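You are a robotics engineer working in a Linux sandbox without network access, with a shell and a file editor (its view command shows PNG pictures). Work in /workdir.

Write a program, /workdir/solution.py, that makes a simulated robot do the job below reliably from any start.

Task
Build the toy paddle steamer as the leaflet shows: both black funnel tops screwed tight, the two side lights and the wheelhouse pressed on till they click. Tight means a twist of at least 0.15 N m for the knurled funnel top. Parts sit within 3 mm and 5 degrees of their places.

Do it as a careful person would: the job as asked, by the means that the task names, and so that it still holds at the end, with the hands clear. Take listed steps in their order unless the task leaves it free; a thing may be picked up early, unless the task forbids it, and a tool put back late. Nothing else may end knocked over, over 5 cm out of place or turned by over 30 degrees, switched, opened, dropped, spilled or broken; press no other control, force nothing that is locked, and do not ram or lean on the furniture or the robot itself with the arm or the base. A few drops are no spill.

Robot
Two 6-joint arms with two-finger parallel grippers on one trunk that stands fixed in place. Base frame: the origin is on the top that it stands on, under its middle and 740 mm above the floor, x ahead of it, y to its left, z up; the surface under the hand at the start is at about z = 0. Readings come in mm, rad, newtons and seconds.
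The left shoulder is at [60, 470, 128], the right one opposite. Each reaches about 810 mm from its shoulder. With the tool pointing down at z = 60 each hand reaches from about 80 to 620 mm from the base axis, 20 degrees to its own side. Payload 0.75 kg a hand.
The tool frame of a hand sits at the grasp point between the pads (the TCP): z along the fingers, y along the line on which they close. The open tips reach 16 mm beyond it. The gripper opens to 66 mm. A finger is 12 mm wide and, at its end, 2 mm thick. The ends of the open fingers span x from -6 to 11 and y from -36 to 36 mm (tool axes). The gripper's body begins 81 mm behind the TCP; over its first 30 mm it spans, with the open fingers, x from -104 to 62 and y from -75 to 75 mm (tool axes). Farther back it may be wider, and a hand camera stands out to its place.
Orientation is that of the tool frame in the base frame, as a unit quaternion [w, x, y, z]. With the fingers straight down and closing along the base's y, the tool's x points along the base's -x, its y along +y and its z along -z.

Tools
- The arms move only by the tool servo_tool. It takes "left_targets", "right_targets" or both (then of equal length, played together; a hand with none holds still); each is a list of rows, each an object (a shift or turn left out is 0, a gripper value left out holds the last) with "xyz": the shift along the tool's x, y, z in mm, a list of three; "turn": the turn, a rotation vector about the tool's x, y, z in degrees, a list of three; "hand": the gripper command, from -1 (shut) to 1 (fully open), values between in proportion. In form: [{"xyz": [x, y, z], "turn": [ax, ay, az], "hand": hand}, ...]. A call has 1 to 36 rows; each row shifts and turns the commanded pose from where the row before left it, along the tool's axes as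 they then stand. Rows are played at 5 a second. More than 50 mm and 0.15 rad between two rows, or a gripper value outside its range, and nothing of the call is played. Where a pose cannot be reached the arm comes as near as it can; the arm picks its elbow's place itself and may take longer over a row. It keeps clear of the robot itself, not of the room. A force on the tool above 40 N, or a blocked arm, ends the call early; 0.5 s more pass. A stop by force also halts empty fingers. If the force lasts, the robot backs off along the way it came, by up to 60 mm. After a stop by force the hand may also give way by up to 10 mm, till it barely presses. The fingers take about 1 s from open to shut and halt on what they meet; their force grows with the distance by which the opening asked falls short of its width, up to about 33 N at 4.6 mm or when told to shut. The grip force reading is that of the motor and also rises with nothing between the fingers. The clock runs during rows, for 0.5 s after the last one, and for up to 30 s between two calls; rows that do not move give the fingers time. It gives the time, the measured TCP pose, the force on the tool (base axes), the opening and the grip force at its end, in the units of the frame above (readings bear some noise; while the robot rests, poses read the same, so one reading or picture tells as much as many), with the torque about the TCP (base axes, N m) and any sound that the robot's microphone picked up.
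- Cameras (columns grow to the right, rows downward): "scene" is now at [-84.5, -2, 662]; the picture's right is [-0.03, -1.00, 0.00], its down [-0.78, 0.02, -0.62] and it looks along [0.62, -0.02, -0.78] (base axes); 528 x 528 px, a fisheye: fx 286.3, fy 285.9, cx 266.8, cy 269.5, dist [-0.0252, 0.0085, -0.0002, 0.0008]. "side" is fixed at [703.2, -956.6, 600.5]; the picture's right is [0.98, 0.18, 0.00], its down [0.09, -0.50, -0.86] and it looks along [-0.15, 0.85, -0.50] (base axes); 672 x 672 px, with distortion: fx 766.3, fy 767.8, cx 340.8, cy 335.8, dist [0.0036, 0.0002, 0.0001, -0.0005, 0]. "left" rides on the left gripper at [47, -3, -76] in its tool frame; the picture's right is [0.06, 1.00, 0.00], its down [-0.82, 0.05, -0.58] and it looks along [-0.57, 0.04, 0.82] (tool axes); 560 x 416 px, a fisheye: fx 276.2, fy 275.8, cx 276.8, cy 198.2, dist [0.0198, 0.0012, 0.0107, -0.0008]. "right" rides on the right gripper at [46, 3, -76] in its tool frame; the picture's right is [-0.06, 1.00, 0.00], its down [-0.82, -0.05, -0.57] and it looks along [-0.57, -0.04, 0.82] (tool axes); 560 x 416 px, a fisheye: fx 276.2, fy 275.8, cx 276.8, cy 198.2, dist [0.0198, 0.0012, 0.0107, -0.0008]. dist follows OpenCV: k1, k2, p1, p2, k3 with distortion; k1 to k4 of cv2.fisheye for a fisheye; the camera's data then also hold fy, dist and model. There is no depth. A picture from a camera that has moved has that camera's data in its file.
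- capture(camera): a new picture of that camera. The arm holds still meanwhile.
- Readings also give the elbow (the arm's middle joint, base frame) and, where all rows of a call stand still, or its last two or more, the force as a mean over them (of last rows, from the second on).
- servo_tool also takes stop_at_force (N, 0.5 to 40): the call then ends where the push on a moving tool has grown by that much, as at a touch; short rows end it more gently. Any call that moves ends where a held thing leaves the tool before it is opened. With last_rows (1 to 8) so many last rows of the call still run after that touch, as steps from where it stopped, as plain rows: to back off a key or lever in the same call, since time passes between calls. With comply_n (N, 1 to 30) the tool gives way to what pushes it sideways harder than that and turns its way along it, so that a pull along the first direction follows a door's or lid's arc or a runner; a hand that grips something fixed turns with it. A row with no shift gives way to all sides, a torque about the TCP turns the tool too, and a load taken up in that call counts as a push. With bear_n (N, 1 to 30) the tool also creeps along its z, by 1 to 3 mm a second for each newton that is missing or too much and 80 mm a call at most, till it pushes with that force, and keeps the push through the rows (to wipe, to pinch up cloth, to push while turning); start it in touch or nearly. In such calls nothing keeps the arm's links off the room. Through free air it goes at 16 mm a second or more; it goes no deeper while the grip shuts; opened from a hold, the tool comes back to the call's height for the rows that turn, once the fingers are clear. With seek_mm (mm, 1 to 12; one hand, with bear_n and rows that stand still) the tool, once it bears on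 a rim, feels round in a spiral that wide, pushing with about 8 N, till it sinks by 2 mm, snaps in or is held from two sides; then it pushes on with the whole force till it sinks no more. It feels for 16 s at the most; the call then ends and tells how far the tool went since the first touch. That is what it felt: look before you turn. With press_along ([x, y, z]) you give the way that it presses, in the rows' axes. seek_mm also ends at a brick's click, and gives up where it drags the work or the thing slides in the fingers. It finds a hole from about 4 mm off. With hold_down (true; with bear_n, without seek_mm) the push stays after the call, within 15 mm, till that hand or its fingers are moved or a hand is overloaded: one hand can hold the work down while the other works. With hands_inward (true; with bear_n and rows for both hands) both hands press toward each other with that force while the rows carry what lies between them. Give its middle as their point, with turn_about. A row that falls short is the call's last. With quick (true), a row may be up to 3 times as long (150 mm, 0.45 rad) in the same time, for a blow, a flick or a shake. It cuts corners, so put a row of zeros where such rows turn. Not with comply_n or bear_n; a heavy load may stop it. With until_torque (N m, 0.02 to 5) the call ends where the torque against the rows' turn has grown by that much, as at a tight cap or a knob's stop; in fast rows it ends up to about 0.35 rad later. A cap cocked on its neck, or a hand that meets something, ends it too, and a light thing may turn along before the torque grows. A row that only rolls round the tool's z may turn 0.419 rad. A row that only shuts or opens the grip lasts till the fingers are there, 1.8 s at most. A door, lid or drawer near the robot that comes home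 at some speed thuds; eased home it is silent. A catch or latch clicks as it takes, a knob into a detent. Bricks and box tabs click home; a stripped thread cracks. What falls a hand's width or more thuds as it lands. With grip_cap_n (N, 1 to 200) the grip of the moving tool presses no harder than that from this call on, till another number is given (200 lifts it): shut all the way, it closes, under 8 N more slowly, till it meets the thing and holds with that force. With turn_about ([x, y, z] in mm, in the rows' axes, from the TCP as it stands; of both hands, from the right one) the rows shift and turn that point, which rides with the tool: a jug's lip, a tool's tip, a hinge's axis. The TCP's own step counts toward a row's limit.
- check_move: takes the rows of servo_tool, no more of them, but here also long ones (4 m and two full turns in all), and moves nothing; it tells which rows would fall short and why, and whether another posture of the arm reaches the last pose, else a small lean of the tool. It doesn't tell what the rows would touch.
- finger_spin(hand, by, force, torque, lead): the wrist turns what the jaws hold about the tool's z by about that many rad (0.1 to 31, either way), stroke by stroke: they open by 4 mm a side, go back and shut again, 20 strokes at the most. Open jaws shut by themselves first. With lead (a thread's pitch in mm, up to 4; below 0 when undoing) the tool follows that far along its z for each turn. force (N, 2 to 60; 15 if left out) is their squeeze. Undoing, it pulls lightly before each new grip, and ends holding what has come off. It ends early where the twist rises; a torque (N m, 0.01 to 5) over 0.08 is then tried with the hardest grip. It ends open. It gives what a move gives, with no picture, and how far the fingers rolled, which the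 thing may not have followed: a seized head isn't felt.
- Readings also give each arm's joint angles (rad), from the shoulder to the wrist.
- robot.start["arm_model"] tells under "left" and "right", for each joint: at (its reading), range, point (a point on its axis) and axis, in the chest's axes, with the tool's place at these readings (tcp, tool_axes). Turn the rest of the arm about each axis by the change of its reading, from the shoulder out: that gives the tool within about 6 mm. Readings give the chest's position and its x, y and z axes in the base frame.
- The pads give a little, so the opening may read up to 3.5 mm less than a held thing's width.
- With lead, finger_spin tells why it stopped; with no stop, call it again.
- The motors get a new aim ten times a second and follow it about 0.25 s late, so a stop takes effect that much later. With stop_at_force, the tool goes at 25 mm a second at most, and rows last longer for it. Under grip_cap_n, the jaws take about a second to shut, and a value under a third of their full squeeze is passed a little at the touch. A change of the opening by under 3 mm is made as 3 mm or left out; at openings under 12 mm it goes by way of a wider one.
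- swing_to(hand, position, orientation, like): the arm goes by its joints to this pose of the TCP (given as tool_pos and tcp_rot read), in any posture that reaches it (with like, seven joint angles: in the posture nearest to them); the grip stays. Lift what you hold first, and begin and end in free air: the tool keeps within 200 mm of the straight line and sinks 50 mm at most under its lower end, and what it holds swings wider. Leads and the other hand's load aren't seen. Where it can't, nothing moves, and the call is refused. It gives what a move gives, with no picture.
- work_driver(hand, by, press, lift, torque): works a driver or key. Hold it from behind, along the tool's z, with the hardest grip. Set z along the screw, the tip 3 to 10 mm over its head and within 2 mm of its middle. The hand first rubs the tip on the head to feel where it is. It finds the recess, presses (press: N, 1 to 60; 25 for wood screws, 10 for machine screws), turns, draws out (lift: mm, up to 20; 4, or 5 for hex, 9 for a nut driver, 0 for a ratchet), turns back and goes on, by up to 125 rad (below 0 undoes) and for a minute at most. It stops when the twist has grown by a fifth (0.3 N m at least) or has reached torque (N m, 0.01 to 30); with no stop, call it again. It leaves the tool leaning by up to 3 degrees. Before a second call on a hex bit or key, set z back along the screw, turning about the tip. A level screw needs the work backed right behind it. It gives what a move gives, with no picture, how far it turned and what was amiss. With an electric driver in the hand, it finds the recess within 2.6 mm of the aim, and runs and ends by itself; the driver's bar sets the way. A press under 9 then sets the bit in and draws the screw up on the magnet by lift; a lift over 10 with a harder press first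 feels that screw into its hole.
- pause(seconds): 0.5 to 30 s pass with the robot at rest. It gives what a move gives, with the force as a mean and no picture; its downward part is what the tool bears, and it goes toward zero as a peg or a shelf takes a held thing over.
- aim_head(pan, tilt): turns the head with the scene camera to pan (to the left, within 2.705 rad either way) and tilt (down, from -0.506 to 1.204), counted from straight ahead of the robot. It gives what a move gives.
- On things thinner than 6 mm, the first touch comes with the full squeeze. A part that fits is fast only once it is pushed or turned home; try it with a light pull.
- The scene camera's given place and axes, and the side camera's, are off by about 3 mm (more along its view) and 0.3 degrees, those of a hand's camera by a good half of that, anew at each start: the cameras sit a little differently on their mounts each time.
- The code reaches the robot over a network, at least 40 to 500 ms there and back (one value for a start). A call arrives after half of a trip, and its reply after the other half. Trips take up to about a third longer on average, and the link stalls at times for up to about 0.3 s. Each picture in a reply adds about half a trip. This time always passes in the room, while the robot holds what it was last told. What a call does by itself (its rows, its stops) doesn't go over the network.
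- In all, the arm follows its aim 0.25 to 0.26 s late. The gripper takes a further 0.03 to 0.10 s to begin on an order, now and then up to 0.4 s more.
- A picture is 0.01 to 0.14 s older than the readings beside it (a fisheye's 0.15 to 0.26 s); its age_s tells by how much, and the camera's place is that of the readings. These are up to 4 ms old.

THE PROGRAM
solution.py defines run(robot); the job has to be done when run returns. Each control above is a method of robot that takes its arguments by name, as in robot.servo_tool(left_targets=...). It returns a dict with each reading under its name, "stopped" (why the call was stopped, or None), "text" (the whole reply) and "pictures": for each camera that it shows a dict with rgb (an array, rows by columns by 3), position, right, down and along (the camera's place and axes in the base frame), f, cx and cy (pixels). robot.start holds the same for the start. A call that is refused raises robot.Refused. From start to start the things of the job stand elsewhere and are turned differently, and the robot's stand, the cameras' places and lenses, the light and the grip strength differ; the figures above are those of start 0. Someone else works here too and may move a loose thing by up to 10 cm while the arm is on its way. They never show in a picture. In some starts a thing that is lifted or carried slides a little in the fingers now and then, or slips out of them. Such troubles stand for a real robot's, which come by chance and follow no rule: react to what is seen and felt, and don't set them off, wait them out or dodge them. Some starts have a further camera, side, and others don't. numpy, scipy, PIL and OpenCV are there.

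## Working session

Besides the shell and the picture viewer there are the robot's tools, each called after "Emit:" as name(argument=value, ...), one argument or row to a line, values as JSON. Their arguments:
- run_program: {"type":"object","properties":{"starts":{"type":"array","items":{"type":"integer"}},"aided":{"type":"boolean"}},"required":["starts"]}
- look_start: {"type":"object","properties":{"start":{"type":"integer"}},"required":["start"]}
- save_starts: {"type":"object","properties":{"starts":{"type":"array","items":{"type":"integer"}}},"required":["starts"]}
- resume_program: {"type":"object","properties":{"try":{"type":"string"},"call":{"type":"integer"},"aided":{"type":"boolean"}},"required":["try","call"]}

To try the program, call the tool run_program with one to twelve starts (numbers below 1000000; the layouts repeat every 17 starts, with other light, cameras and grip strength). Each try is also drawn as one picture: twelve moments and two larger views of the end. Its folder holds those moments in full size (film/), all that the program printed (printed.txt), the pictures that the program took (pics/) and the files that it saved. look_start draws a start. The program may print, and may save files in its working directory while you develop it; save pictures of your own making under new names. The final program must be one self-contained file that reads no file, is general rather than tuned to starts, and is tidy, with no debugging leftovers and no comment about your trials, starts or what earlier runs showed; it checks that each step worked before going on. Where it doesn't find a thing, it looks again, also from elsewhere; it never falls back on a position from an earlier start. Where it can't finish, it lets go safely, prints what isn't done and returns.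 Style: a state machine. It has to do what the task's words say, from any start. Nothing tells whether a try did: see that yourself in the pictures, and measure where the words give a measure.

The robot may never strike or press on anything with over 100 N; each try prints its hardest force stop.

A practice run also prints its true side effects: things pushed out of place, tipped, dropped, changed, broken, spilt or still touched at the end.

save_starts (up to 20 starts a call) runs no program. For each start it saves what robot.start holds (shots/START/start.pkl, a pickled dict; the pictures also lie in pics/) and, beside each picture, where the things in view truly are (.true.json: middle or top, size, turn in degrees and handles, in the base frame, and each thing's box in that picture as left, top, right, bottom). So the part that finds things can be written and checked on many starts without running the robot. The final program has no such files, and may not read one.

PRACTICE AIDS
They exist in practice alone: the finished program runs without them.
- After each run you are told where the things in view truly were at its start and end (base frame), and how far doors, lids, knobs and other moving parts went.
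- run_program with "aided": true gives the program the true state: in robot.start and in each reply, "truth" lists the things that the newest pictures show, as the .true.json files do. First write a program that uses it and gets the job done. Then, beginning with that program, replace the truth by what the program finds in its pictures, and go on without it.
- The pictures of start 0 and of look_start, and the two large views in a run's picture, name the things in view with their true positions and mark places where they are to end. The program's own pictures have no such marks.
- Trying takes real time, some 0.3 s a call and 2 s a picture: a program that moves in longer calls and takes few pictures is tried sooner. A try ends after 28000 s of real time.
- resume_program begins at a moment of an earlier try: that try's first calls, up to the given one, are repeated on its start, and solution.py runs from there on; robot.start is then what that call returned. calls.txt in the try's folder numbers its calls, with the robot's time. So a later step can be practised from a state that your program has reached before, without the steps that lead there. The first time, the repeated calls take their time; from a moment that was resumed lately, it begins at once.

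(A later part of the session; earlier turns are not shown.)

Emit:
run_program(
  starts=[19,27,31,32,33,34,35,37,38,39,41,47],
)

```text
start 19: the program ran to its end; ended at 1314 s after 705 calls; force stops 0; side effects: none; picture: runs/026_start19/film.png
truly, at the start (base frame, mm): steamer hull middle [510.0, -86.0, 68.0], turned -8.0 degrees; toy boiler middle [542.0, -380.0, 25.0], turned 94.0 degrees; paddle wheel middle [637.0, -375.0, 27.0], turned 94.0 degrees; steamer deck middle [449.0, -501.0, 27.0], turned 96.0 degrees; steamer cabin middle [647.0, -506.0, 21.0], turned 94.0 degrees; cabin roof middle [552.0, -503.0, 21.0], turned 94.0 degrees; steamer funnel middle [353.0, 83.0, 20.0], turned 141.0 degrees; steamer funnel middle [437.0, 190.0, 24.0], turned 77.0 degrees; life ring middle [521.0, 251.0, 9.0], turned 163.0 degrees; flag mast middle [458.0, 257.0, 54.0], turned 90.0 degrees; toy captain middle [601.0, 190.0, 23.0], turned -131.0 degrees; toy sailor middle [581.0, 257.0, 23.0], turned 90.0 degrees; knurled funnel top middle [464.0, 118.0, 12.0], turned -141.0 degrees; knurled funnel top middle [657.0, 80.0, 8.0], turned -56.0 degrees; red side light middle [567.0, 125.0, 12.0], turned -172.0 degrees; green side light middle [533.0, 126.0, 12.0], turned 169.0 degrees
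truly, at the end (base frame, mm): steamer hull middle [299.0, 222.0, 68.0], turned 62.0 degrees; toy boiler middle [293.0, 209.0, 41.0], turned 123.0 degrees; paddle wheel middle [232.0, 95.0, 29.0], turned 62.0 degrees; steamer deck middle [311.0, 242.0, 48.0], turned 62.0 degrees; steamer cabin middle [303.0, 228.0, 59.0], turned 62.0 degrees; cabin roof middle [302.0, 227.0, 85.0], turned 62.0 degrees; steamer funnel middle [280.0, 184.0, 104.0], turned 140.0 degrees; steamer funnel middle [306.0, 233.0, 104.0], turned 135.0 degrees; life ring middle [519.0, 247.0, 9.0], turned 163.0 degrees; flag mast middle [457.0, 252.0, 54.0], turned 91.0 degrees; toy captain middle [600.0, 187.0, 23.0], turned -131.0 degrees; toy sailor middle [579.0, 254.0, 23.0], turned 91.0 degrees; knurled funnel top middle [279.0, 184.0, 132.0], turned -128.0 degrees; knurled funnel top middle [666.0, 71.0, 8.0], turned -56.0 degrees; red side light middle [284.0, 278.0, 46.0], turned -155.0 degrees; green side light middle [354.0, 240.0, 46.0], turned -47.0 degrees
Not done: fore top, wheelhouse, sailor, captain, life ring, mast
t 1314 calls 705 pics 119 real 3303 left 6

start 27: the program ran to its end; ended at 1223 s after 862 calls; force stops 0; side effects: none; picture: runs/026_start27/film.png
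truly, at the start (base frame, mm): steamer hull middle [526.0, -34.0, 68.0], turned 108.0 degrees; toy boiler middle [531.0, -280.0, 25.0], turned 90.0 degrees; paddle wheel middle [626.0, -282.0, 27.0], turned 90.0 degrees; steamer deck middle [368.0, -380.0, 26.0], turned -46.0 degrees; steamer cabin middle [625.0, -414.0, 21.0], turned 90.0 degrees; cabin roof middle [530.0, -403.0, 21.0], turned 90.0 degrees; steamer funnel middle [378.0, 168.0, 20.0], turned -16.0 degrees; steamer funnel middle [446.0, 315.0, 24.0], turned -40.0 degrees; life ring middle [610.0, 223.0, 9.0], turned 134.0 degrees; flag mast middle [458.0, 357.0, 54.0], turned 90.0 degrees; toy captain middle [547.0, 175.0, 19.0], turned -40.0 degrees; toy sailor middle [504.0, 336.0, 23.0], turned -6.0 degrees; knurled funnel top middle [519.0, 233.0, 12.0], turned 90.0 degrees; knurled funnel top middle [469.0, 250.0, 12.0], turned 62.0 degrees; red side light middle [544.0, 351.0, 12.0], turned 126.0 degrees; green side light middle [519.0, 279.0, 12.0], turned 114.0 degrees
truly, at the end (base frame, mm): steamer hull middle [324.0, 329.0, 68.0], turned -59.0 degrees; toy boiler middle [316.0, 342.0, 41.0], turned -105.0 degrees; paddle wheel middle [250.0, 452.0, 29.0], turned -59.0 degrees; steamer deck middle [336.0, 308.0, 48.0], turned -60.0 degrees; steamer cabin middle [327.0, 324.0, 59.0], turned -59.0 degrees; cabin roof middle [328.0, 323.0, 85.0], turned -59.0 degrees; steamer funnel middle [331.0, 318.0, 104.0], turned 33.0 degrees; steamer funnel middle [303.0, 366.0, 104.0], turned -128.0 degrees; life ring middle [387.0, 221.0, 47.0], turned 134.0 degrees; flag mast middle [387.0, 221.0, 92.0], turned -64.0 degrees; toy captain middle [371.0, 248.0, 61.0], turned 31.0 degrees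; toy sailor middle [282.0, 400.0, 61.0], turned 95.0 degrees; knurled funnel top middle [302.0, 366.0, 131.0], turned 94.0 degrees; knurled funnel top middle [331.0, 318.0, 131.0], turned 57.0 degrees; red side light middle [380.0, 313.0, 46.0], turned -59.0 degrees; green side light middle [311.0, 272.0, 46.0], turned -80.0 degrees
setback 276 take cabin the thing is not where it was
t 1222 calls 862 pics 136 real 3654 left 0

start 31: the program ran to its end; ended at 1314 s after 870 calls; force stops 0; side effects: none; picture: runs/026_start31/film.png
truly, at the start (base frame, mm): steamer hull middle [503.0, -79.0, 68.0], turned -145.0 degrees; toy boiler middle [537.0, -270.0, 25.0], turned 90.0 degrees; paddle wheel middle [632.0, -272.0, 27.0], turned 90.0 degrees; steamer deck middle [360.0, -345.0, 25.0], turned 171.0 degrees; steamer cabin middle [632.0, -404.0, 21.0], turned 90.0 degrees; cabin roof middle [537.0, -393.0, 21.0], turned 90.0 degrees; steamer funnel middle [432.0, 167.0, 20.0], turned 156.0 degrees; steamer funnel middle [373.0, 207.0, 20.0], turned 176.0 degrees; life ring middle [589.0, 307.0, 9.0], turned -96.0 degrees; flag mast middle [458.0, 357.0, 54.0], turned 90.0 degrees; toy captain middle [598.0, 242.0, 23.0], turned -150.0 degrees; toy sailor middle [505.0, 230.0, 23.0], turned -115.0 degrees; knurled funnel top middle [535.0, 177.0, 8.0], turned 3.0 degrees; knurled funnel top middle [489.0, 290.0, 12.0], turned 157.0 degrees; red side light middle [661.0, 217.0, 12.0], turned 6.0 degrees; green side light middle [661.0, 295.0, 12.0], turned 132.0 degrees
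truly, at the end (base frame, mm): steamer hull middle [339.0, 106.0, 68.0], turned 112.0 degrees; toy boiler middle [344.0, 92.0, 41.0], turned 159.0 degrees; paddle wheel middle [392.0, -27.0, 29.0], turned 112.0 degrees; steamer deck middle [331.0, 127.0, 48.0], turned 112.0 degrees; steamer cabin middle [337.0, 112.0, 59.0], turned 112.0 degrees; cabin roof middle [337.0, 112.0, 85.0], turned 111.0 degrees; steamer funnel middle [334.0, 118.0, 104.0], turned 145.0 degrees; steamer funnel middle [354.0, 66.0, 104.0], turned 94.0 degrees; life ring middle [294.0, 220.0, 47.0], turned -132.0 degrees; flag mast middle [294.0, 220.0, 92.0], turned 115.0 degrees; toy captain middle [305.0, 191.0, 61.0], turned 166.0 degrees; toy sailor middle [370.0, 28.0, 61.0], turned -133.0 degrees; knurled funnel top middle [334.0, 118.0, 131.0], turned 24.0 degrees; knurled funnel top middle [355.0, 66.0, 131.0], turned 133.0 degrees; red side light middle [286.0, 130.0, 46.0], turned 49.0 degrees; green side light middle [361.0, 160.0, 46.0], turned 88.0 degrees
t 1314 calls 870 pics 144 real 3627 left 0

start 32: the program ran to its end; ended at 1352 s after 940 calls; force stops 0; side effects: none; picture: runs/026_start32/film.png
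truly, at the start (base frame, mm): steamer hull middle [499.0, 14.0, 68.0], turned -132.0 degrees; toy boiler middle [543.0, -215.0, 25.0], turned 88.0 degrees; paddle wheel middle [638.0, -221.0, 27.0], turned 88.0 degrees; steamer deck middle [408.0, -323.0, 28.0], turned -66.0 degrees; steamer cabin middle [634.0, -352.0, 21.0], turned 88.0 degrees; cabin roof middle [539.0, -338.0, 21.0], turned 88.0 degrees; steamer funnel middle [403.0, 259.0, 20.0], turned -133.0 degrees; steamer funnel middle [458.0, 345.0, 24.0], turned 90.0 degrees; life ring middle [592.0, 394.0, 9.0], turned 83.0 degrees; flag mast middle [458.0, 407.0, 54.0], turned 90.0 degrees; toy captain middle [517.0, 230.0, 19.0], turned -79.0 degrees; toy sailor middle [608.0, 337.0, 23.0], turned 21.0 degrees; knurled funnel top middle [523.0, 294.0, 12.0], turned 0.0 degrees; knurled funnel top middle [519.0, 345.0, 12.0], turned 90.0 degrees; red side light middle [570.0, 259.0, 12.0], turned -176.0 degrees; green side light middle [653.0, 312.0, 12.0], turned -105.0 degrees
truly, at the end (base frame, mm): steamer hull middle [342.0, 127.0, 68.0], turned 94.0 degrees; toy boiler middle [343.0, 112.0, 41.0], turned 141.0 degrees; paddle wheel middle [352.0, -16.0, 29.0], turned 94.0 degrees; steamer deck middle [341.0, 151.0, 48.0], turned 94.0 degrees; steamer cabin middle [342.0, 133.0, 59.0], turned 93.0 degrees; cabin roof middle [342.0, 133.0, 85.0], turned 93.0 degrees; steamer funnel middle [345.0, 84.0, 104.0], turned -179.0 degrees; steamer funnel middle [342.0, 140.0, 104.0], turned 92.0 degrees; life ring middle [336.0, 251.0, 47.0], turned 22.0 degrees; flag mast middle [334.0, 251.0, 92.0], turned 98.0 degrees; toy captain middle [336.0, 220.0, 61.0], turned -89.0 degrees; toy sailor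 middle [348.0, 44.0, 61.0], turned 128.0 degrees; knurled funnel top middle [345.0, 84.0, 131.0], turned -35.0 degrees; knurled funnel top middle [341.0, 140.0, 131.0], turned 50.0 degrees; red side light middle [300.0, 166.0, 46.0], turned -19.0 degrees; green side light middle [379.0, 172.0, 46.0], turned -16.0 degrees
t 1352 calls 940 pics 148 real 3637 left 0

start 33: the program ran to its end; ended at 477 s after 278 calls; force stops 0; side effects: ps green lamp on the floor; picture: runs/026_start33/film.png
truly, at the start (base frame, mm): steamer hull middle [562.0, -90.0, 68.0], turned -31.0 degrees; toy boiler middle [551.0, -374.0, 25.0], turned 84.0 degrees; paddle wheel middle [645.0, -385.0, 27.0], turned 84.0 degrees; steamer deck middle [401.0, -353.0, 26.0], turned 93.0 degrees; steamer cabin middle [632.0, -517.0, 21.0], turned 84.0 degrees; cabin roof middle [539.0, -496.0, 21.0], turned 84.0 degrees; steamer funnel middle [458.0, 133.0, 24.0], turned 90.0 degrees; steamer funnel middle [389.0, 118.0, 20.0], turned -147.0 degrees; life ring middle [642.0, 257.0, 9.0], turned 90.0 degrees; flag mast middle [458.0, 257.0, 54.0], turned 90.0 degrees; toy captain middle [494.0, 71.0, 19.0], turned 83.0 degrees; toy sailor middle [583.0, 114.0, 23.0], turned -97.0 degrees; knurled funnel top middle [530.0, 144.0, 12.0], turned 42.0 degrees; knurled funnel top middle [468.0, 191.0, 12.0], turned 165.0 degrees; red side light middle [637.0, 112.0, 12.0], turned 100.0 degrees; green side light middle [614.0, 193.0, 12.0], turned 70.0 degrees
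truly, at the end (base frame, mm): steamer hull middle [515.0, -224.0, 68.0], turned -31.0 degrees; toy boiler middle [503.0, -218.0, 41.0], turned 97.0 degrees; paddle wheel middle [393.0, -150.0, 29.0], turned 149.0 degrees; steamer deck middle [401.0, -353.0, 26.0], turned 93.0 degrees; steamer cabin middle [632.0, -517.0, 21.0], turned 84.0 degrees; cabin roof middle [539.0, -496.0, 21.0], turned 84.0 degrees; steamer funnel middle [457.0, 133.0, 24.0], turned 90.0 degrees; steamer funnel middle [389.0, 118.0, 20.0], turned -147.0 degrees; life ring middle [641.0, 258.0, 9.0], turned 90.0 degrees; flag mast middle [457.0, 257.0, 54.0], turned 90.0 degrees; toy captain middle [494.0, 71.0, 19.0], turned 83.0 degrees; toy sailor middle [582.0, 115.0, 23.0], turned -97.0 degrees; knurled funnel top middle [529.0, 145.0, 12.0], turned 42.0 degrees; knurled funnel top middle [467.0, 191.0, 12.0], turned 165.0 degrees; red side light middle [634.0, 112.0, 12.0], turned -176.0 degrees; green side light middle [123.0, 876.0, -732.0], turned 123.0 degrees
Not done: green light, red light, deck, cabin, roof, aft funnel, fore funnel, aft top, fore top, wheelhouse, sailor, captain, life ring, mast
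t 477 calls 278 pics 70 real 1089 left 14

start 34: the program ran to its end; ended at 1609 s after 922 calls; force stops 0; side effects: none; picture: runs/026_start34/film.png
truly, at the start (base frame, mm): steamer hull middle [524.0, -23.0, 68.0], turned 143.0 degrees; toy boiler middle [532.0, -278.0, 25.0], turned 90.0 degrees; paddle wheel middle [627.0, -280.0, 27.0], turned 90.0 degrees; steamer deck middle [432.0, -399.0, 27.0], turned 85.0 degrees; steamer cabin middle [626.0, -412.0, 21.0], turned 90.0 degrees; cabin roof middle [531.0, -401.0, 21.0], turned 90.0 degrees; steamer funnel middle [458.0, 233.0, 24.0], turned 90.0 degrees; steamer funnel middle [389.0, 209.0, 20.0], turned 140.0 degrees; life ring middle [576.0, 241.0, 9.0], turned 177.0 degrees; flag mast middle [458.0, 357.0, 54.0], turned 90.0 degrees; toy captain middle [486.0, 177.0, 19.0], turned -132.0 degrees; toy sailor middle [524.0, 225.0, 23.0], turned -68.0 degrees; knurled funnel top middle [631.0, 244.0, 12.0], turned 57.0 degrees; knurled funnel top middle [534.0, 306.0, 12.0], turned -166.0 degrees; red side light middle [615.0, 361.0, 12.0], turned 22.0 degrees; green side light middle [581.0, 357.0, 12.0], turned 153.0 degrees
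truly, at the end (base frame, mm): steamer hull middle [315.0, 383.0, 68.0], turned 39.0 degrees; toy boiler middle [304.0, 374.0, 41.0], turned -136.0 degrees; paddle wheel middle [203.0, 295.0, 29.0], turned 39.0 degrees; steamer deck middle [334.0, 397.0, 48.0], turned 38.0 degrees; steamer cabin middle [321.0, 387.0, 59.0], turned 38.0 degrees; cabin roof middle [320.0, 386.0, 85.0], turned 39.0 degrees; steamer funnel middle [282.0, 356.0, 104.0], turned 61.0 degrees; steamer funnel middle [325.0, 391.0, 104.0], turned 156.0 degrees; life ring middle [414.0, 459.0, 47.0], turned -129.0 degrees; flag mast middle [414.0, 459.0, 92.0], turned 39.0 degrees; toy captain middle [390.0, 440.0, 61.0], turned 18.0 degrees; toy sailor middle [250.0, 331.0, 61.0], turned 1.0 degrees; knurled funnel top middle [282.0, 356.0, 131.0], turned 172.0 degrees; knurled funnel top middle [325.0, 391.0, 131.0], turned -162.0 degrees; red side light middle [323.0, 440.0, 46.0], turned -53.0 degrees; green side light middle [373.0, 378.0, 46.0], turned 159.0 degrees
t 1609 calls 922 pics 153 real 4408 left 0

start 35: the program ran to its end; ended at 1955 s after 1003 calls; force stops 0; side effects: none; picture: runs/026_start35/film.png
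truly, at the start (base frame, mm): steamer hull middle [524.0, -70.0, 68.0], turned -157.0 degrees; toy boiler middle [537.0, -270.0, 25.0], turned 90.0 degrees; paddle wheel middle [632.0, -272.0, 27.0], turned 90.0 degrees; steamer deck middle [363.0, -365.0, 24.0], turned -62.0 degrees; steamer cabin middle [632.0, -393.0, 21.0], turned -76.0 degrees; cabin roof middle [537.0, -393.0, 21.0], turned 90.0 degrees; steamer funnel middle [457.0, 287.0, 24.0], turned -179.0 degrees; steamer funnel middle [374.0, 185.0, 20.0], turned -7.0 degrees; life ring middle [602.0, 356.0, 9.0], turned -40.0 degrees; flag mast middle [458.0, 357.0, 54.0], turned 90.0 degrees; toy captain middle [593.0, 255.0, 23.0], turned 121.0 degrees; toy sailor middle [562.0, 295.0, 23.0], turned 134.0 degrees; knurled funnel top middle [435.0, 156.0, 8.0], turned 50.0 degrees; knurled funnel top middle [657.0, 246.0, 12.0], turned 103.0 degrees; red side light middle [590.0, 180.0, 8.0], turned 100.0 degrees; green side light middle [481.0, 233.0, 12.0], turned 135.0 degrees
truly, at the end (base frame, mm): steamer hull middle [268.0, 377.0, 68.0], turned 20.0 degrees; toy boiler middle [255.0, 371.0, 41.0], turned 7.0 degrees; paddle wheel middle [133.0, 330.0, 29.0], turned 20.0 degrees; steamer deck middle [291.0, 384.0, 48.0], turned 20.0 degrees; steamer cabin middle [275.0, 379.0, 59.0], turned 20.0 degrees; cabin roof middle [275.0, 379.0, 85.0], turned 20.0 degrees; steamer funnel middle [228.0, 363.0, 104.0], turned 15.0 degrees; steamer funnel middle [281.0, 382.0, 104.0], turned 40.0 degrees; life ring middle [385.0, 419.0, 47.0], turned -6.0 degrees; flag mast middle [386.0, 419.0, 92.0], turned 20.0 degrees; toy captain middle [357.0, 408.0, 61.0], turned -99.0 degrees; toy sailor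 middle [191.0, 347.0, 61.0], turned -70.0 degrees; knurled funnel top middle [228.0, 362.0, 131.0], turned 44.0 degrees; knurled funnel top middle [281.0, 381.0, 131.0], turned -79.0 degrees; red side light middle [294.0, 429.0, 46.0], turned 107.0 degrees; green side light middle [322.0, 353.0, 46.0], turned -8.0 degrees
setback 267 take red light the thing is not where it was
setback 586 inspect fore funnel out of reach
t 1955 calls 1003 pics 172 real 5022 left 0

start 37: the program ran to its end; ended at 487 s after 140 calls; force stops 0; side effects: none; picture: runs/026_start37/film.png
truly, at the start (base frame, mm): steamer hull middle [528.0, -37.0, 68.0], turned -169.0 degrees; toy boiler middle [547.0, -259.0, 25.0], turned 88.0 degrees; paddle wheel middle [642.0, -265.0, 27.0], turned 88.0 degrees; steamer deck middle [368.0, -374.0, 24.0], turned -129.0 degrees; steamer cabin middle [637.0, -396.0, 21.0], turned 88.0 degrees; cabin roof middle [552.0, -438.0, 22.0], turned 100.0 degrees; steamer funnel middle [441.0, 250.0, 24.0], turned 58.0 degrees; steamer funnel middle [342.0, 197.0, 20.0], turned 151.0 degrees; life ring middle [642.0, 357.0, 9.0], turned 90.0 degrees; flag mast middle [458.0, 357.0, 54.0], turned 90.0 degrees; toy captain middle [566.0, 219.0, 23.0], turned -103.0 degrees; toy sailor middle [533.0, 362.0, 23.0], turned -101.0 degrees; knurled funnel top middle [498.0, 215.0, 12.0], turned 131.0 degrees; knurled funnel top middle [519.0, 295.0, 12.0], turned 90.0 degrees; red side light middle [642.0, 233.0, 16.0], turned 90.0 degrees; green side light middle [592.0, 175.0, 8.0], turned -138.0 degrees
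truly, at the end (base frame, mm): steamer hull middle [358.0, -157.0, 68.0], turned -114.0 degrees; toy boiler middle [547.0, -259.0, 25.0], turned 88.0 degrees; paddle wheel middle [642.0, -265.0, 27.0], turned 88.0 degrees; steamer deck middle [368.0, -374.0, 24.0], turned -129.0 degrees; steamer cabin middle [637.0, -396.0, 21.0], turned 88.0 degrees; cabin roof middle [552.0, -438.0, 22.0], turned 100.0 degrees; steamer funnel middle [441.0, 250.0, 24.0], turned 58.0 degrees; steamer funnel middle [342.0, 197.0, 20.0], turned 151.0 degrees; life ring middle [642.0, 357.0, 9.0], turned 90.0 degrees; flag mast middle [458.0, 357.0, 54.0], turned 90.0 degrees; toy captain middle [566.0, 219.0, 23.0], turned -103.0 degrees; toy sailor middle [533.0, 362.0, 23.0], turned -101.0 degrees; knurled funnel top middle [498.0, 215.0, 12.0], turned 131.0 degrees; knurled funnel top middle [519.0, 295.0, 12.0], turned 90.0 degrees; red side light middle [642.0, 233.0, 16.0], turned 90.0 degrees; green side light middle [592.0, 175.0, 8.0], turned -138.0 degrees
setback 74 survey boiler out of reach
setback 98 take boiler out of reach
setback 100 inspect boiler out of reach
setback 105 take boiler out of reach
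setback 107 inspect boiler out of reach
setback 112 take boiler out of reach
setback 118 take boiler out of reach
setback 123 take boiler out of reach
setback 125 inspect boiler out of reach
setback 129 take boiler out of reach
setback 135 take boiler out of reach
Not done: boiler, paddle wheel, green light, red light, deck, cabin, roof, aft funnel, fore funnel, aft top, fore top, wheelhouse, sailor, captain, life ring, mast
t 487 calls 136 pics 30 real 1135 left 16

start 38: the program ran to its end; ended at 1108 s after 789 calls; force stops 0; side effects: none; picture: runs/026_start38/film.png
truly, at the start (base frame, mm): steamer hull middle [530.0, -45.0, 68.0], turned -43.0 degrees; toy boiler middle [537.0, -270.0, 25.0], turned 90.0 degrees; paddle wheel middle [632.0, -272.0, 27.0], turned 90.0 degrees; steamer deck middle [373.0, -397.0, 23.0], turned 100.0 degrees; steamer cabin middle [632.0, -404.0, 21.0], turned 90.0 degrees; cabin roof middle [537.0, -393.0, 21.0], turned 90.0 degrees; steamer funnel middle [355.0, 210.0, 20.0], turned 153.0 degrees; steamer funnel middle [458.0, 223.0, 24.0], turned -18.0 degrees; life ring middle [642.0, 357.0, 9.0], turned 90.0 degrees; flag mast middle [458.0, 357.0, 54.0], turned 90.0 degrees; toy captain middle [571.0, 286.0, 23.0], turned -130.0 degrees; toy sailor middle [580.0, 178.0, 19.0], turned 154.0 degrees; knurled funnel top middle [508.0, 248.0, 12.0], turned 57.0 degrees; knurled funnel top middle [620.0, 310.0, 12.0], turned 171.0 degrees; red side light middle [504.0, 185.0, 8.0], turned -171.0 degrees; green side light middle [612.0, 271.0, 12.0], turned -95.0 degrees
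truly, at the end (base frame, mm): steamer hull middle [289.0, 368.0, 68.0], turned 35.0 degrees; toy boiler middle [276.0, 359.0, 41.0], turned -139.0 degrees; paddle wheel middle [172.0, 286.0, 29.0], turned 35.0 degrees; steamer deck middle [308.0, 382.0, 48.0], turned 35.0 degrees; steamer cabin middle [293.0, 372.0, 59.0], turned 35.0 degrees; cabin roof middle [294.0, 372.0, 85.0], turned 34.0 degrees; steamer funnel middle [299.0, 376.0, 104.0], turned 178.0 degrees; steamer funnel middle [253.0, 343.0, 104.0], turned -20.0 degrees; life ring middle [391.0, 439.0, 47.0], turned 141.0 degrees; flag mast middle [392.0, 439.0, 92.0], turned 34.0 degrees; toy captain middle [365.0, 421.0, 61.0], turned -155.0 degrees; toy sailor middle [220.0, 321.0, 61.0], turned -109.0 degrees; knurled funnel top middle [253.0, 343.0, 132.0], turned 45.0 degrees; knurled funnel top middle [299.0, 376.0, 131.0], turned 162.0 degrees; red side light middle [300.0, 425.0, 46.0], turned -59.0 degrees; green side light middle [346.0, 359.0, 46.0], turned 23.0 degrees
t 1108 calls 789 pics 128 real 2997 left 0

start 39: the program ran to its end; ended at 238 s after 125 calls; force stops 0; side effects: none; picture: runs/026_start39/film.png
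truly, at the start (base frame, mm): steamer hull middle [600.0, -97.0, 68.0], turned -68.0 degrees; toy boiler middle [534.0, -374.0, 25.0], turned 93.0 degrees; paddle wheel middle [629.0, -370.0, 27.0], turned 93.0 degrees; steamer deck middle [373.0, -488.0, 22.0], turned -82.0 degrees; steamer cabin middle [637.0, -502.0, 21.0], turned 93.0 degrees; cabin roof middle [542.0, -497.0, 21.0], turned 93.0 degrees; steamer funnel middle [409.0, 69.0, 20.0], turned 47.0 degrees; steamer funnel middle [458.0, 156.0, 24.0], turned -30.0 degrees; life ring middle [589.0, 263.0, 9.0], turned 15.0 degrees; flag mast middle [458.0, 257.0, 54.0], turned 90.0 degrees; toy captain middle [666.0, 177.0, 23.0], turned 170.0 degrees; toy sailor middle [562.0, 191.0, 23.0], turned -161.0 degrees; knurled funnel top middle [564.0, 127.0, 12.0], turned -89.0 degrees; knurled funnel top middle [519.0, 195.0, 12.0], turned 90.0 degrees; red side light middle [526.0, 144.0, 12.0], turned -150.0 degrees; green side light middle [643.0, 97.0, 17.0], turned 135.0 degrees
truly, at the end (base frame, mm): steamer hull middle [413.0, -71.0, 68.0], turned 64.0 degrees; toy boiler middle [405.0, -85.0, 41.0], turned 130.0 degrees; paddle wheel middle [349.0, -198.0, 29.0], turned 64.0 degrees; steamer deck middle [373.0, -488.0, 22.0], turned -82.0 degrees; steamer cabin middle [637.0, -502.0, 21.0], turned 93.0 degrees; cabin roof middle [542.0, -497.0, 21.0], turned 93.0 degrees; steamer funnel middle [409.0, 69.0, 20.0], turned 47.0 degrees; steamer funnel middle [458.0, 157.0, 24.0], turned -30.0 degrees; life ring middle [590.0, 263.0, 9.0], turned 15.0 degrees; flag mast middle [459.0, 258.0, 54.0], turned 90.0 degrees; toy captain middle [666.0, 177.0, 23.0], turned 170.0 degrees; toy sailor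 middle [562.0, 191.0, 23.0], turned -161.0 degrees; knurled funnel top middle [564.0, 127.0, 12.0], turned -89.0 degrees; knurled funnel top middle [519.0, 196.0, 12.0], turned 89.0 degrees; red side light middle [506.0, 171.0, 12.0], turned -59.0 degrees; green side light middle [642.0, 96.0, 17.0], turned 135.0 degrees
The green light is stuck on its tray.
Not done: green light, red light, deck, cabin, roof, aft funnel, fore funnel, aft top, fore top, wheelhouse, sailor, captain, life ring, mast
t 238 calls 125 pics 25 real 669 left 14

start 41: the program ran to its end; ended at 1522 s after 952 calls; force stops 3, the hardest at 40 N; side effects: none; picture: runs/026_start41/film.png
truly, at the start (base frame, mm): steamer hull middle [485.0, -34.0, 68.0], turned 86.0 degrees; toy boiler middle [537.0, -270.0, 25.0], turned 90.0 degrees; paddle wheel middle [632.0, -272.0, 27.0], turned 90.0 degrees; steamer deck middle [422.0, -356.0, 27.0], turned 68.0 degrees; steamer cabin middle [632.0, -404.0, 21.0], turned 90.0 degrees; cabin roof middle [537.0, -393.0, 21.0], turned 90.0 degrees; steamer funnel middle [453.0, 265.0, 24.0], turned -108.0 degrees; steamer funnel middle [368.0, 191.0, 20.0], turned 159.0 degrees; life ring middle [524.0, 177.0, 5.0], turned -20.0 degrees; flag mast middle [458.0, 357.0, 54.0], turned 90.0 degrees; toy captain middle [667.0, 359.0, 23.0], turned -148.0 degrees; toy sailor middle [585.0, 333.0, 23.0], turned 5.0 degrees; knurled funnel top middle [519.0, 233.0, 12.0], turned 90.0 degrees; knurled funnel top middle [633.0, 243.0, 12.0], turned 86.0 degrees; red side light middle [578.0, 291.0, 12.0], turned 47.0 degrees; green side light middle [524.0, 278.0, 12.0], turned -1.0 degrees
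truly, at the end (base frame, mm): steamer hull middle [284.0, 369.0, 68.0], turned 24.0 degrees; toy boiler middle [270.0, 363.0, 41.0], turned 80.0 degrees; paddle wheel middle [154.0, 307.0, 29.0], turned 24.0 degrees; steamer deck middle [306.0, 378.0, 48.0], turned 24.0 degrees; steamer cabin middle [290.0, 372.0, 59.0], turned 24.0 degrees; cabin roof middle [290.0, 371.0, 85.0], turned 24.0 degrees; steamer funnel middle [296.0, 374.0, 104.0], turned -98.0 degrees; steamer funnel middle [246.0, 352.0, 104.0], turned -180.0 degrees; life ring middle [398.0, 420.0, 47.0], turned 81.0 degrees; flag mast middle [398.0, 420.0, 92.0], turned 22.0 degrees; toy captain middle [369.0, 407.0, 61.0], turned 33.0 degrees; toy sailor middle [208.0, 334.0, 61.0], turned 40.0 degrees; knurled funnel top middle [245.0, 352.0, 132.0], turned 77.0 degrees; knurled funnel top middle [296.0, 375.0, 132.0], turned -134.0 degrees; red side light middle [306.0, 423.0, 46.0], turned -60.0 degrees; green side light middle [339.0, 350.0, 46.0], turned -81.0 degrees
setback 108 take green light the thing is not where it was
setback 175 press green light stopped in row 2 (left hand): the force on the tool passed its limit a
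setback 199 press green light stopped in row 2 (left hand): the force on the tool passed its limit a
setback 219 press green light stopped in row 2 (left hand): the force on the tool passed its limit a
t 1522 calls 952 pics 158 real 3993 left 0

start 47: the program ran to its end; ended at 781 s after 260 calls; force stops 0; side effects: none; picture: runs/026_start47/film.png
truly, at the start (base frame, mm): steamer hull middle [469.0, -45.0, 68.0], turned -99.0 degrees; toy boiler middle [546.0, -318.0, 25.0], turned 86.0 degrees; paddle wheel middle [640.0, -326.0, 27.0], turned 86.0 degrees; steamer deck middle [448.0, -399.0, 26.0], turned 86.0 degrees; steamer cabin middle [632.0, -458.0, 21.0], turned 86.0 degrees; cabin roof middle [538.0, -440.0, 21.0], turned 86.0 degrees; steamer funnel middle [453.0, 163.0, 24.0], turned 88.0 degrees; steamer funnel middle [458.0, 245.0, 24.0], turned 90.0 degrees; life ring middle [659.0, 249.0, 9.0], turned -59.0 degrees; flag mast middle [458.0, 307.0, 54.0], turned 90.0 degrees; toy captain middle [586.0, 125.0, 19.0], turned 64.0 degrees; toy sailor middle [620.0, 312.0, 23.0], turned 12.0 degrees; knurled funnel top middle [502.0, 165.0, 12.0], turned 106.0 degrees; knurled funnel top middle [519.0, 245.0, 12.0], turned 90.0 degrees; red side light middle [593.0, 176.0, 12.0], turned -109.0 degrees; green side light middle [588.0, 238.0, 12.0], turned 132.0 degrees
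truly, at the end (base frame, mm): steamer hull middle [500.0, -88.0, 68.0], turned 70.0 degrees; toy boiler middle [495.0, -103.0, 41.0], turned -151.0 degrees; paddle wheel middle [454.0, -224.0, 29.0], turned 70.0 degrees; steamer deck middle [448.0, -399.0, 26.0], turned 86.0 degrees; steamer cabin middle [632.0, -458.0, 21.0], turned 86.0 degrees; cabin roof middle [538.0, -440.0, 21.0], turned 86.0 degrees; steamer funnel middle [453.0, 163.0, 24.0], turned 89.0 degrees; steamer funnel middle [458.0, 245.0, 24.0], turned 90.0 degrees; life ring middle [659.0, 249.0, 9.0], turned -59.0 degrees; flag mast middle [458.0, 307.0, 54.0], turned 90.0 degrees; toy captain middle [586.0, 125.0, 19.0], turned 64.0 degrees; toy sailor middle [620.0, 312.0, 23.0], turned 12.0 degrees; knurled funnel top middle [502.0, 165.0, 12.0], turned 106.0 degrees; knurled funnel top middle [520.0, 245.0, 12.0], turned 90.0 degrees; red side light middle [607.0, 258.0, 12.0], turned 165.0 degrees; green side light middle [551.0, -61.0, 46.0], turned 8.0 degrees
setback 205 take red light the thing is not where it was
setback 211 take red light the thing is not where it was
setback 217 take red light the thing is not where it was
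setback 223 take red light the thing is not where it was
setback 229 take red light the thing is not where it was
setback 235 take red light the thing is not where it was
setback 241 take red light the thing is not where it was
setback 247 take red light the thing is not where it was
setback 253 take red light the thing is not where it was
setback 259 take red light the thing is not where it was
Not done: red light, deck, cabin, roof, aft funnel, fore funnel, aft top, fore top, wheelhouse, sailor, captain, life ring, mast
t 780 calls 260 pics 56 real 1663 left 13
```

```bash
cd /workdir; ls; ls src w runs | head -150; wc -l src/*.py
```

```text
old
pics
runs
shots
solution.py
src
start0
w
runs:
002_start0
003_start0
004_start0
004_start3
004_start6
004_start9
005_start0
005_start6
006_start0
006_start6
007_start0
007_start1
007_start2
007_start3
008_start0
008_start3
009_start0
009_start6
010_start0
010_start3
010_start6
011_start1
011_start2
011_start3
011_start4
011_start5
012_start4
013_start4
014_start0
014_start10
014_start11
014_start12
014_start13
014_start14
014_start15
014_start16
014_start6
014_start7
014_start8
014_start9
015_start10
015_start11
015_start14
015_start15
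015_start3
015_start6
016_start10
017_start10
018_start10
019_start10
020_start10
021_start17
021_start18
021_start20
021_start21
021_start22
021_start23
021_start24
021_start25
021_start26
021_start28
021_start29
021_start30
022_start22
023_start22
024_start22
025_start20
026_start19
026_start27
026_start31
026_start32
026_start33
026_start34
026_start35
026_start37
026_start38
026_start39
026_start41
026_start47

src:
a_math.py
b_colour.py
c_shape.py
d_edges.py
e_parts.py
f_belief.py
g_arm.py
h_see.py
i_world.py
j_plan.py
k_harbour.py
l_drive.py
m_job.py

w:
ba.py
ba1.pkl
build.py
cmp.py
core.py
dev.py
dry.py
e.py
e2.py
e3.py
e4.py
e5.py
ed.py
exlib.py
f1.txt
f2.txt
fake.py
fk.sh
fk_011_start1.txt
fk_011_start2.txt
fk_011_start3.txt
fk_011_start4.txt
fk_014_start10.txt
fk_014_start11.txt
fk_014_start12.txt
fk_014_start13.txt
fk_014_start14.txt
fk_014_start15.txt
fk_014_start16.txt
fk_014_start6.txt
fk_014_start7.txt
fk_014_start8.txt
fk_014_start9.txt
fk_021_start17.txt
geo.py
jd.py
kin0.py
lg.sh
m.py
maps.py
mast.py
mock.py
mont.py
par.json
plot.py
rect.py
reg.py
reg_a_0.pkl
reg_a_1.pkl
reg_b_0.pkl
reg_b_1.pkl
reg_c_0.pkl
reg_c_1.pkl
   118 src/a_math.py
   125 src/b_colour.py
   208 src/c_shape.py
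    87 src/d_edges.py
   189 src/e_parts.py
   104 src/f_belief.py
   171 src/g_arm.py
   346 src/h_see.py
    91 src/i_world.py
   255 src/j_plan.py
   157 src/k_harbour.py
   183 src/l_drive.py
   512 src/m_job.py
  2546 total
```

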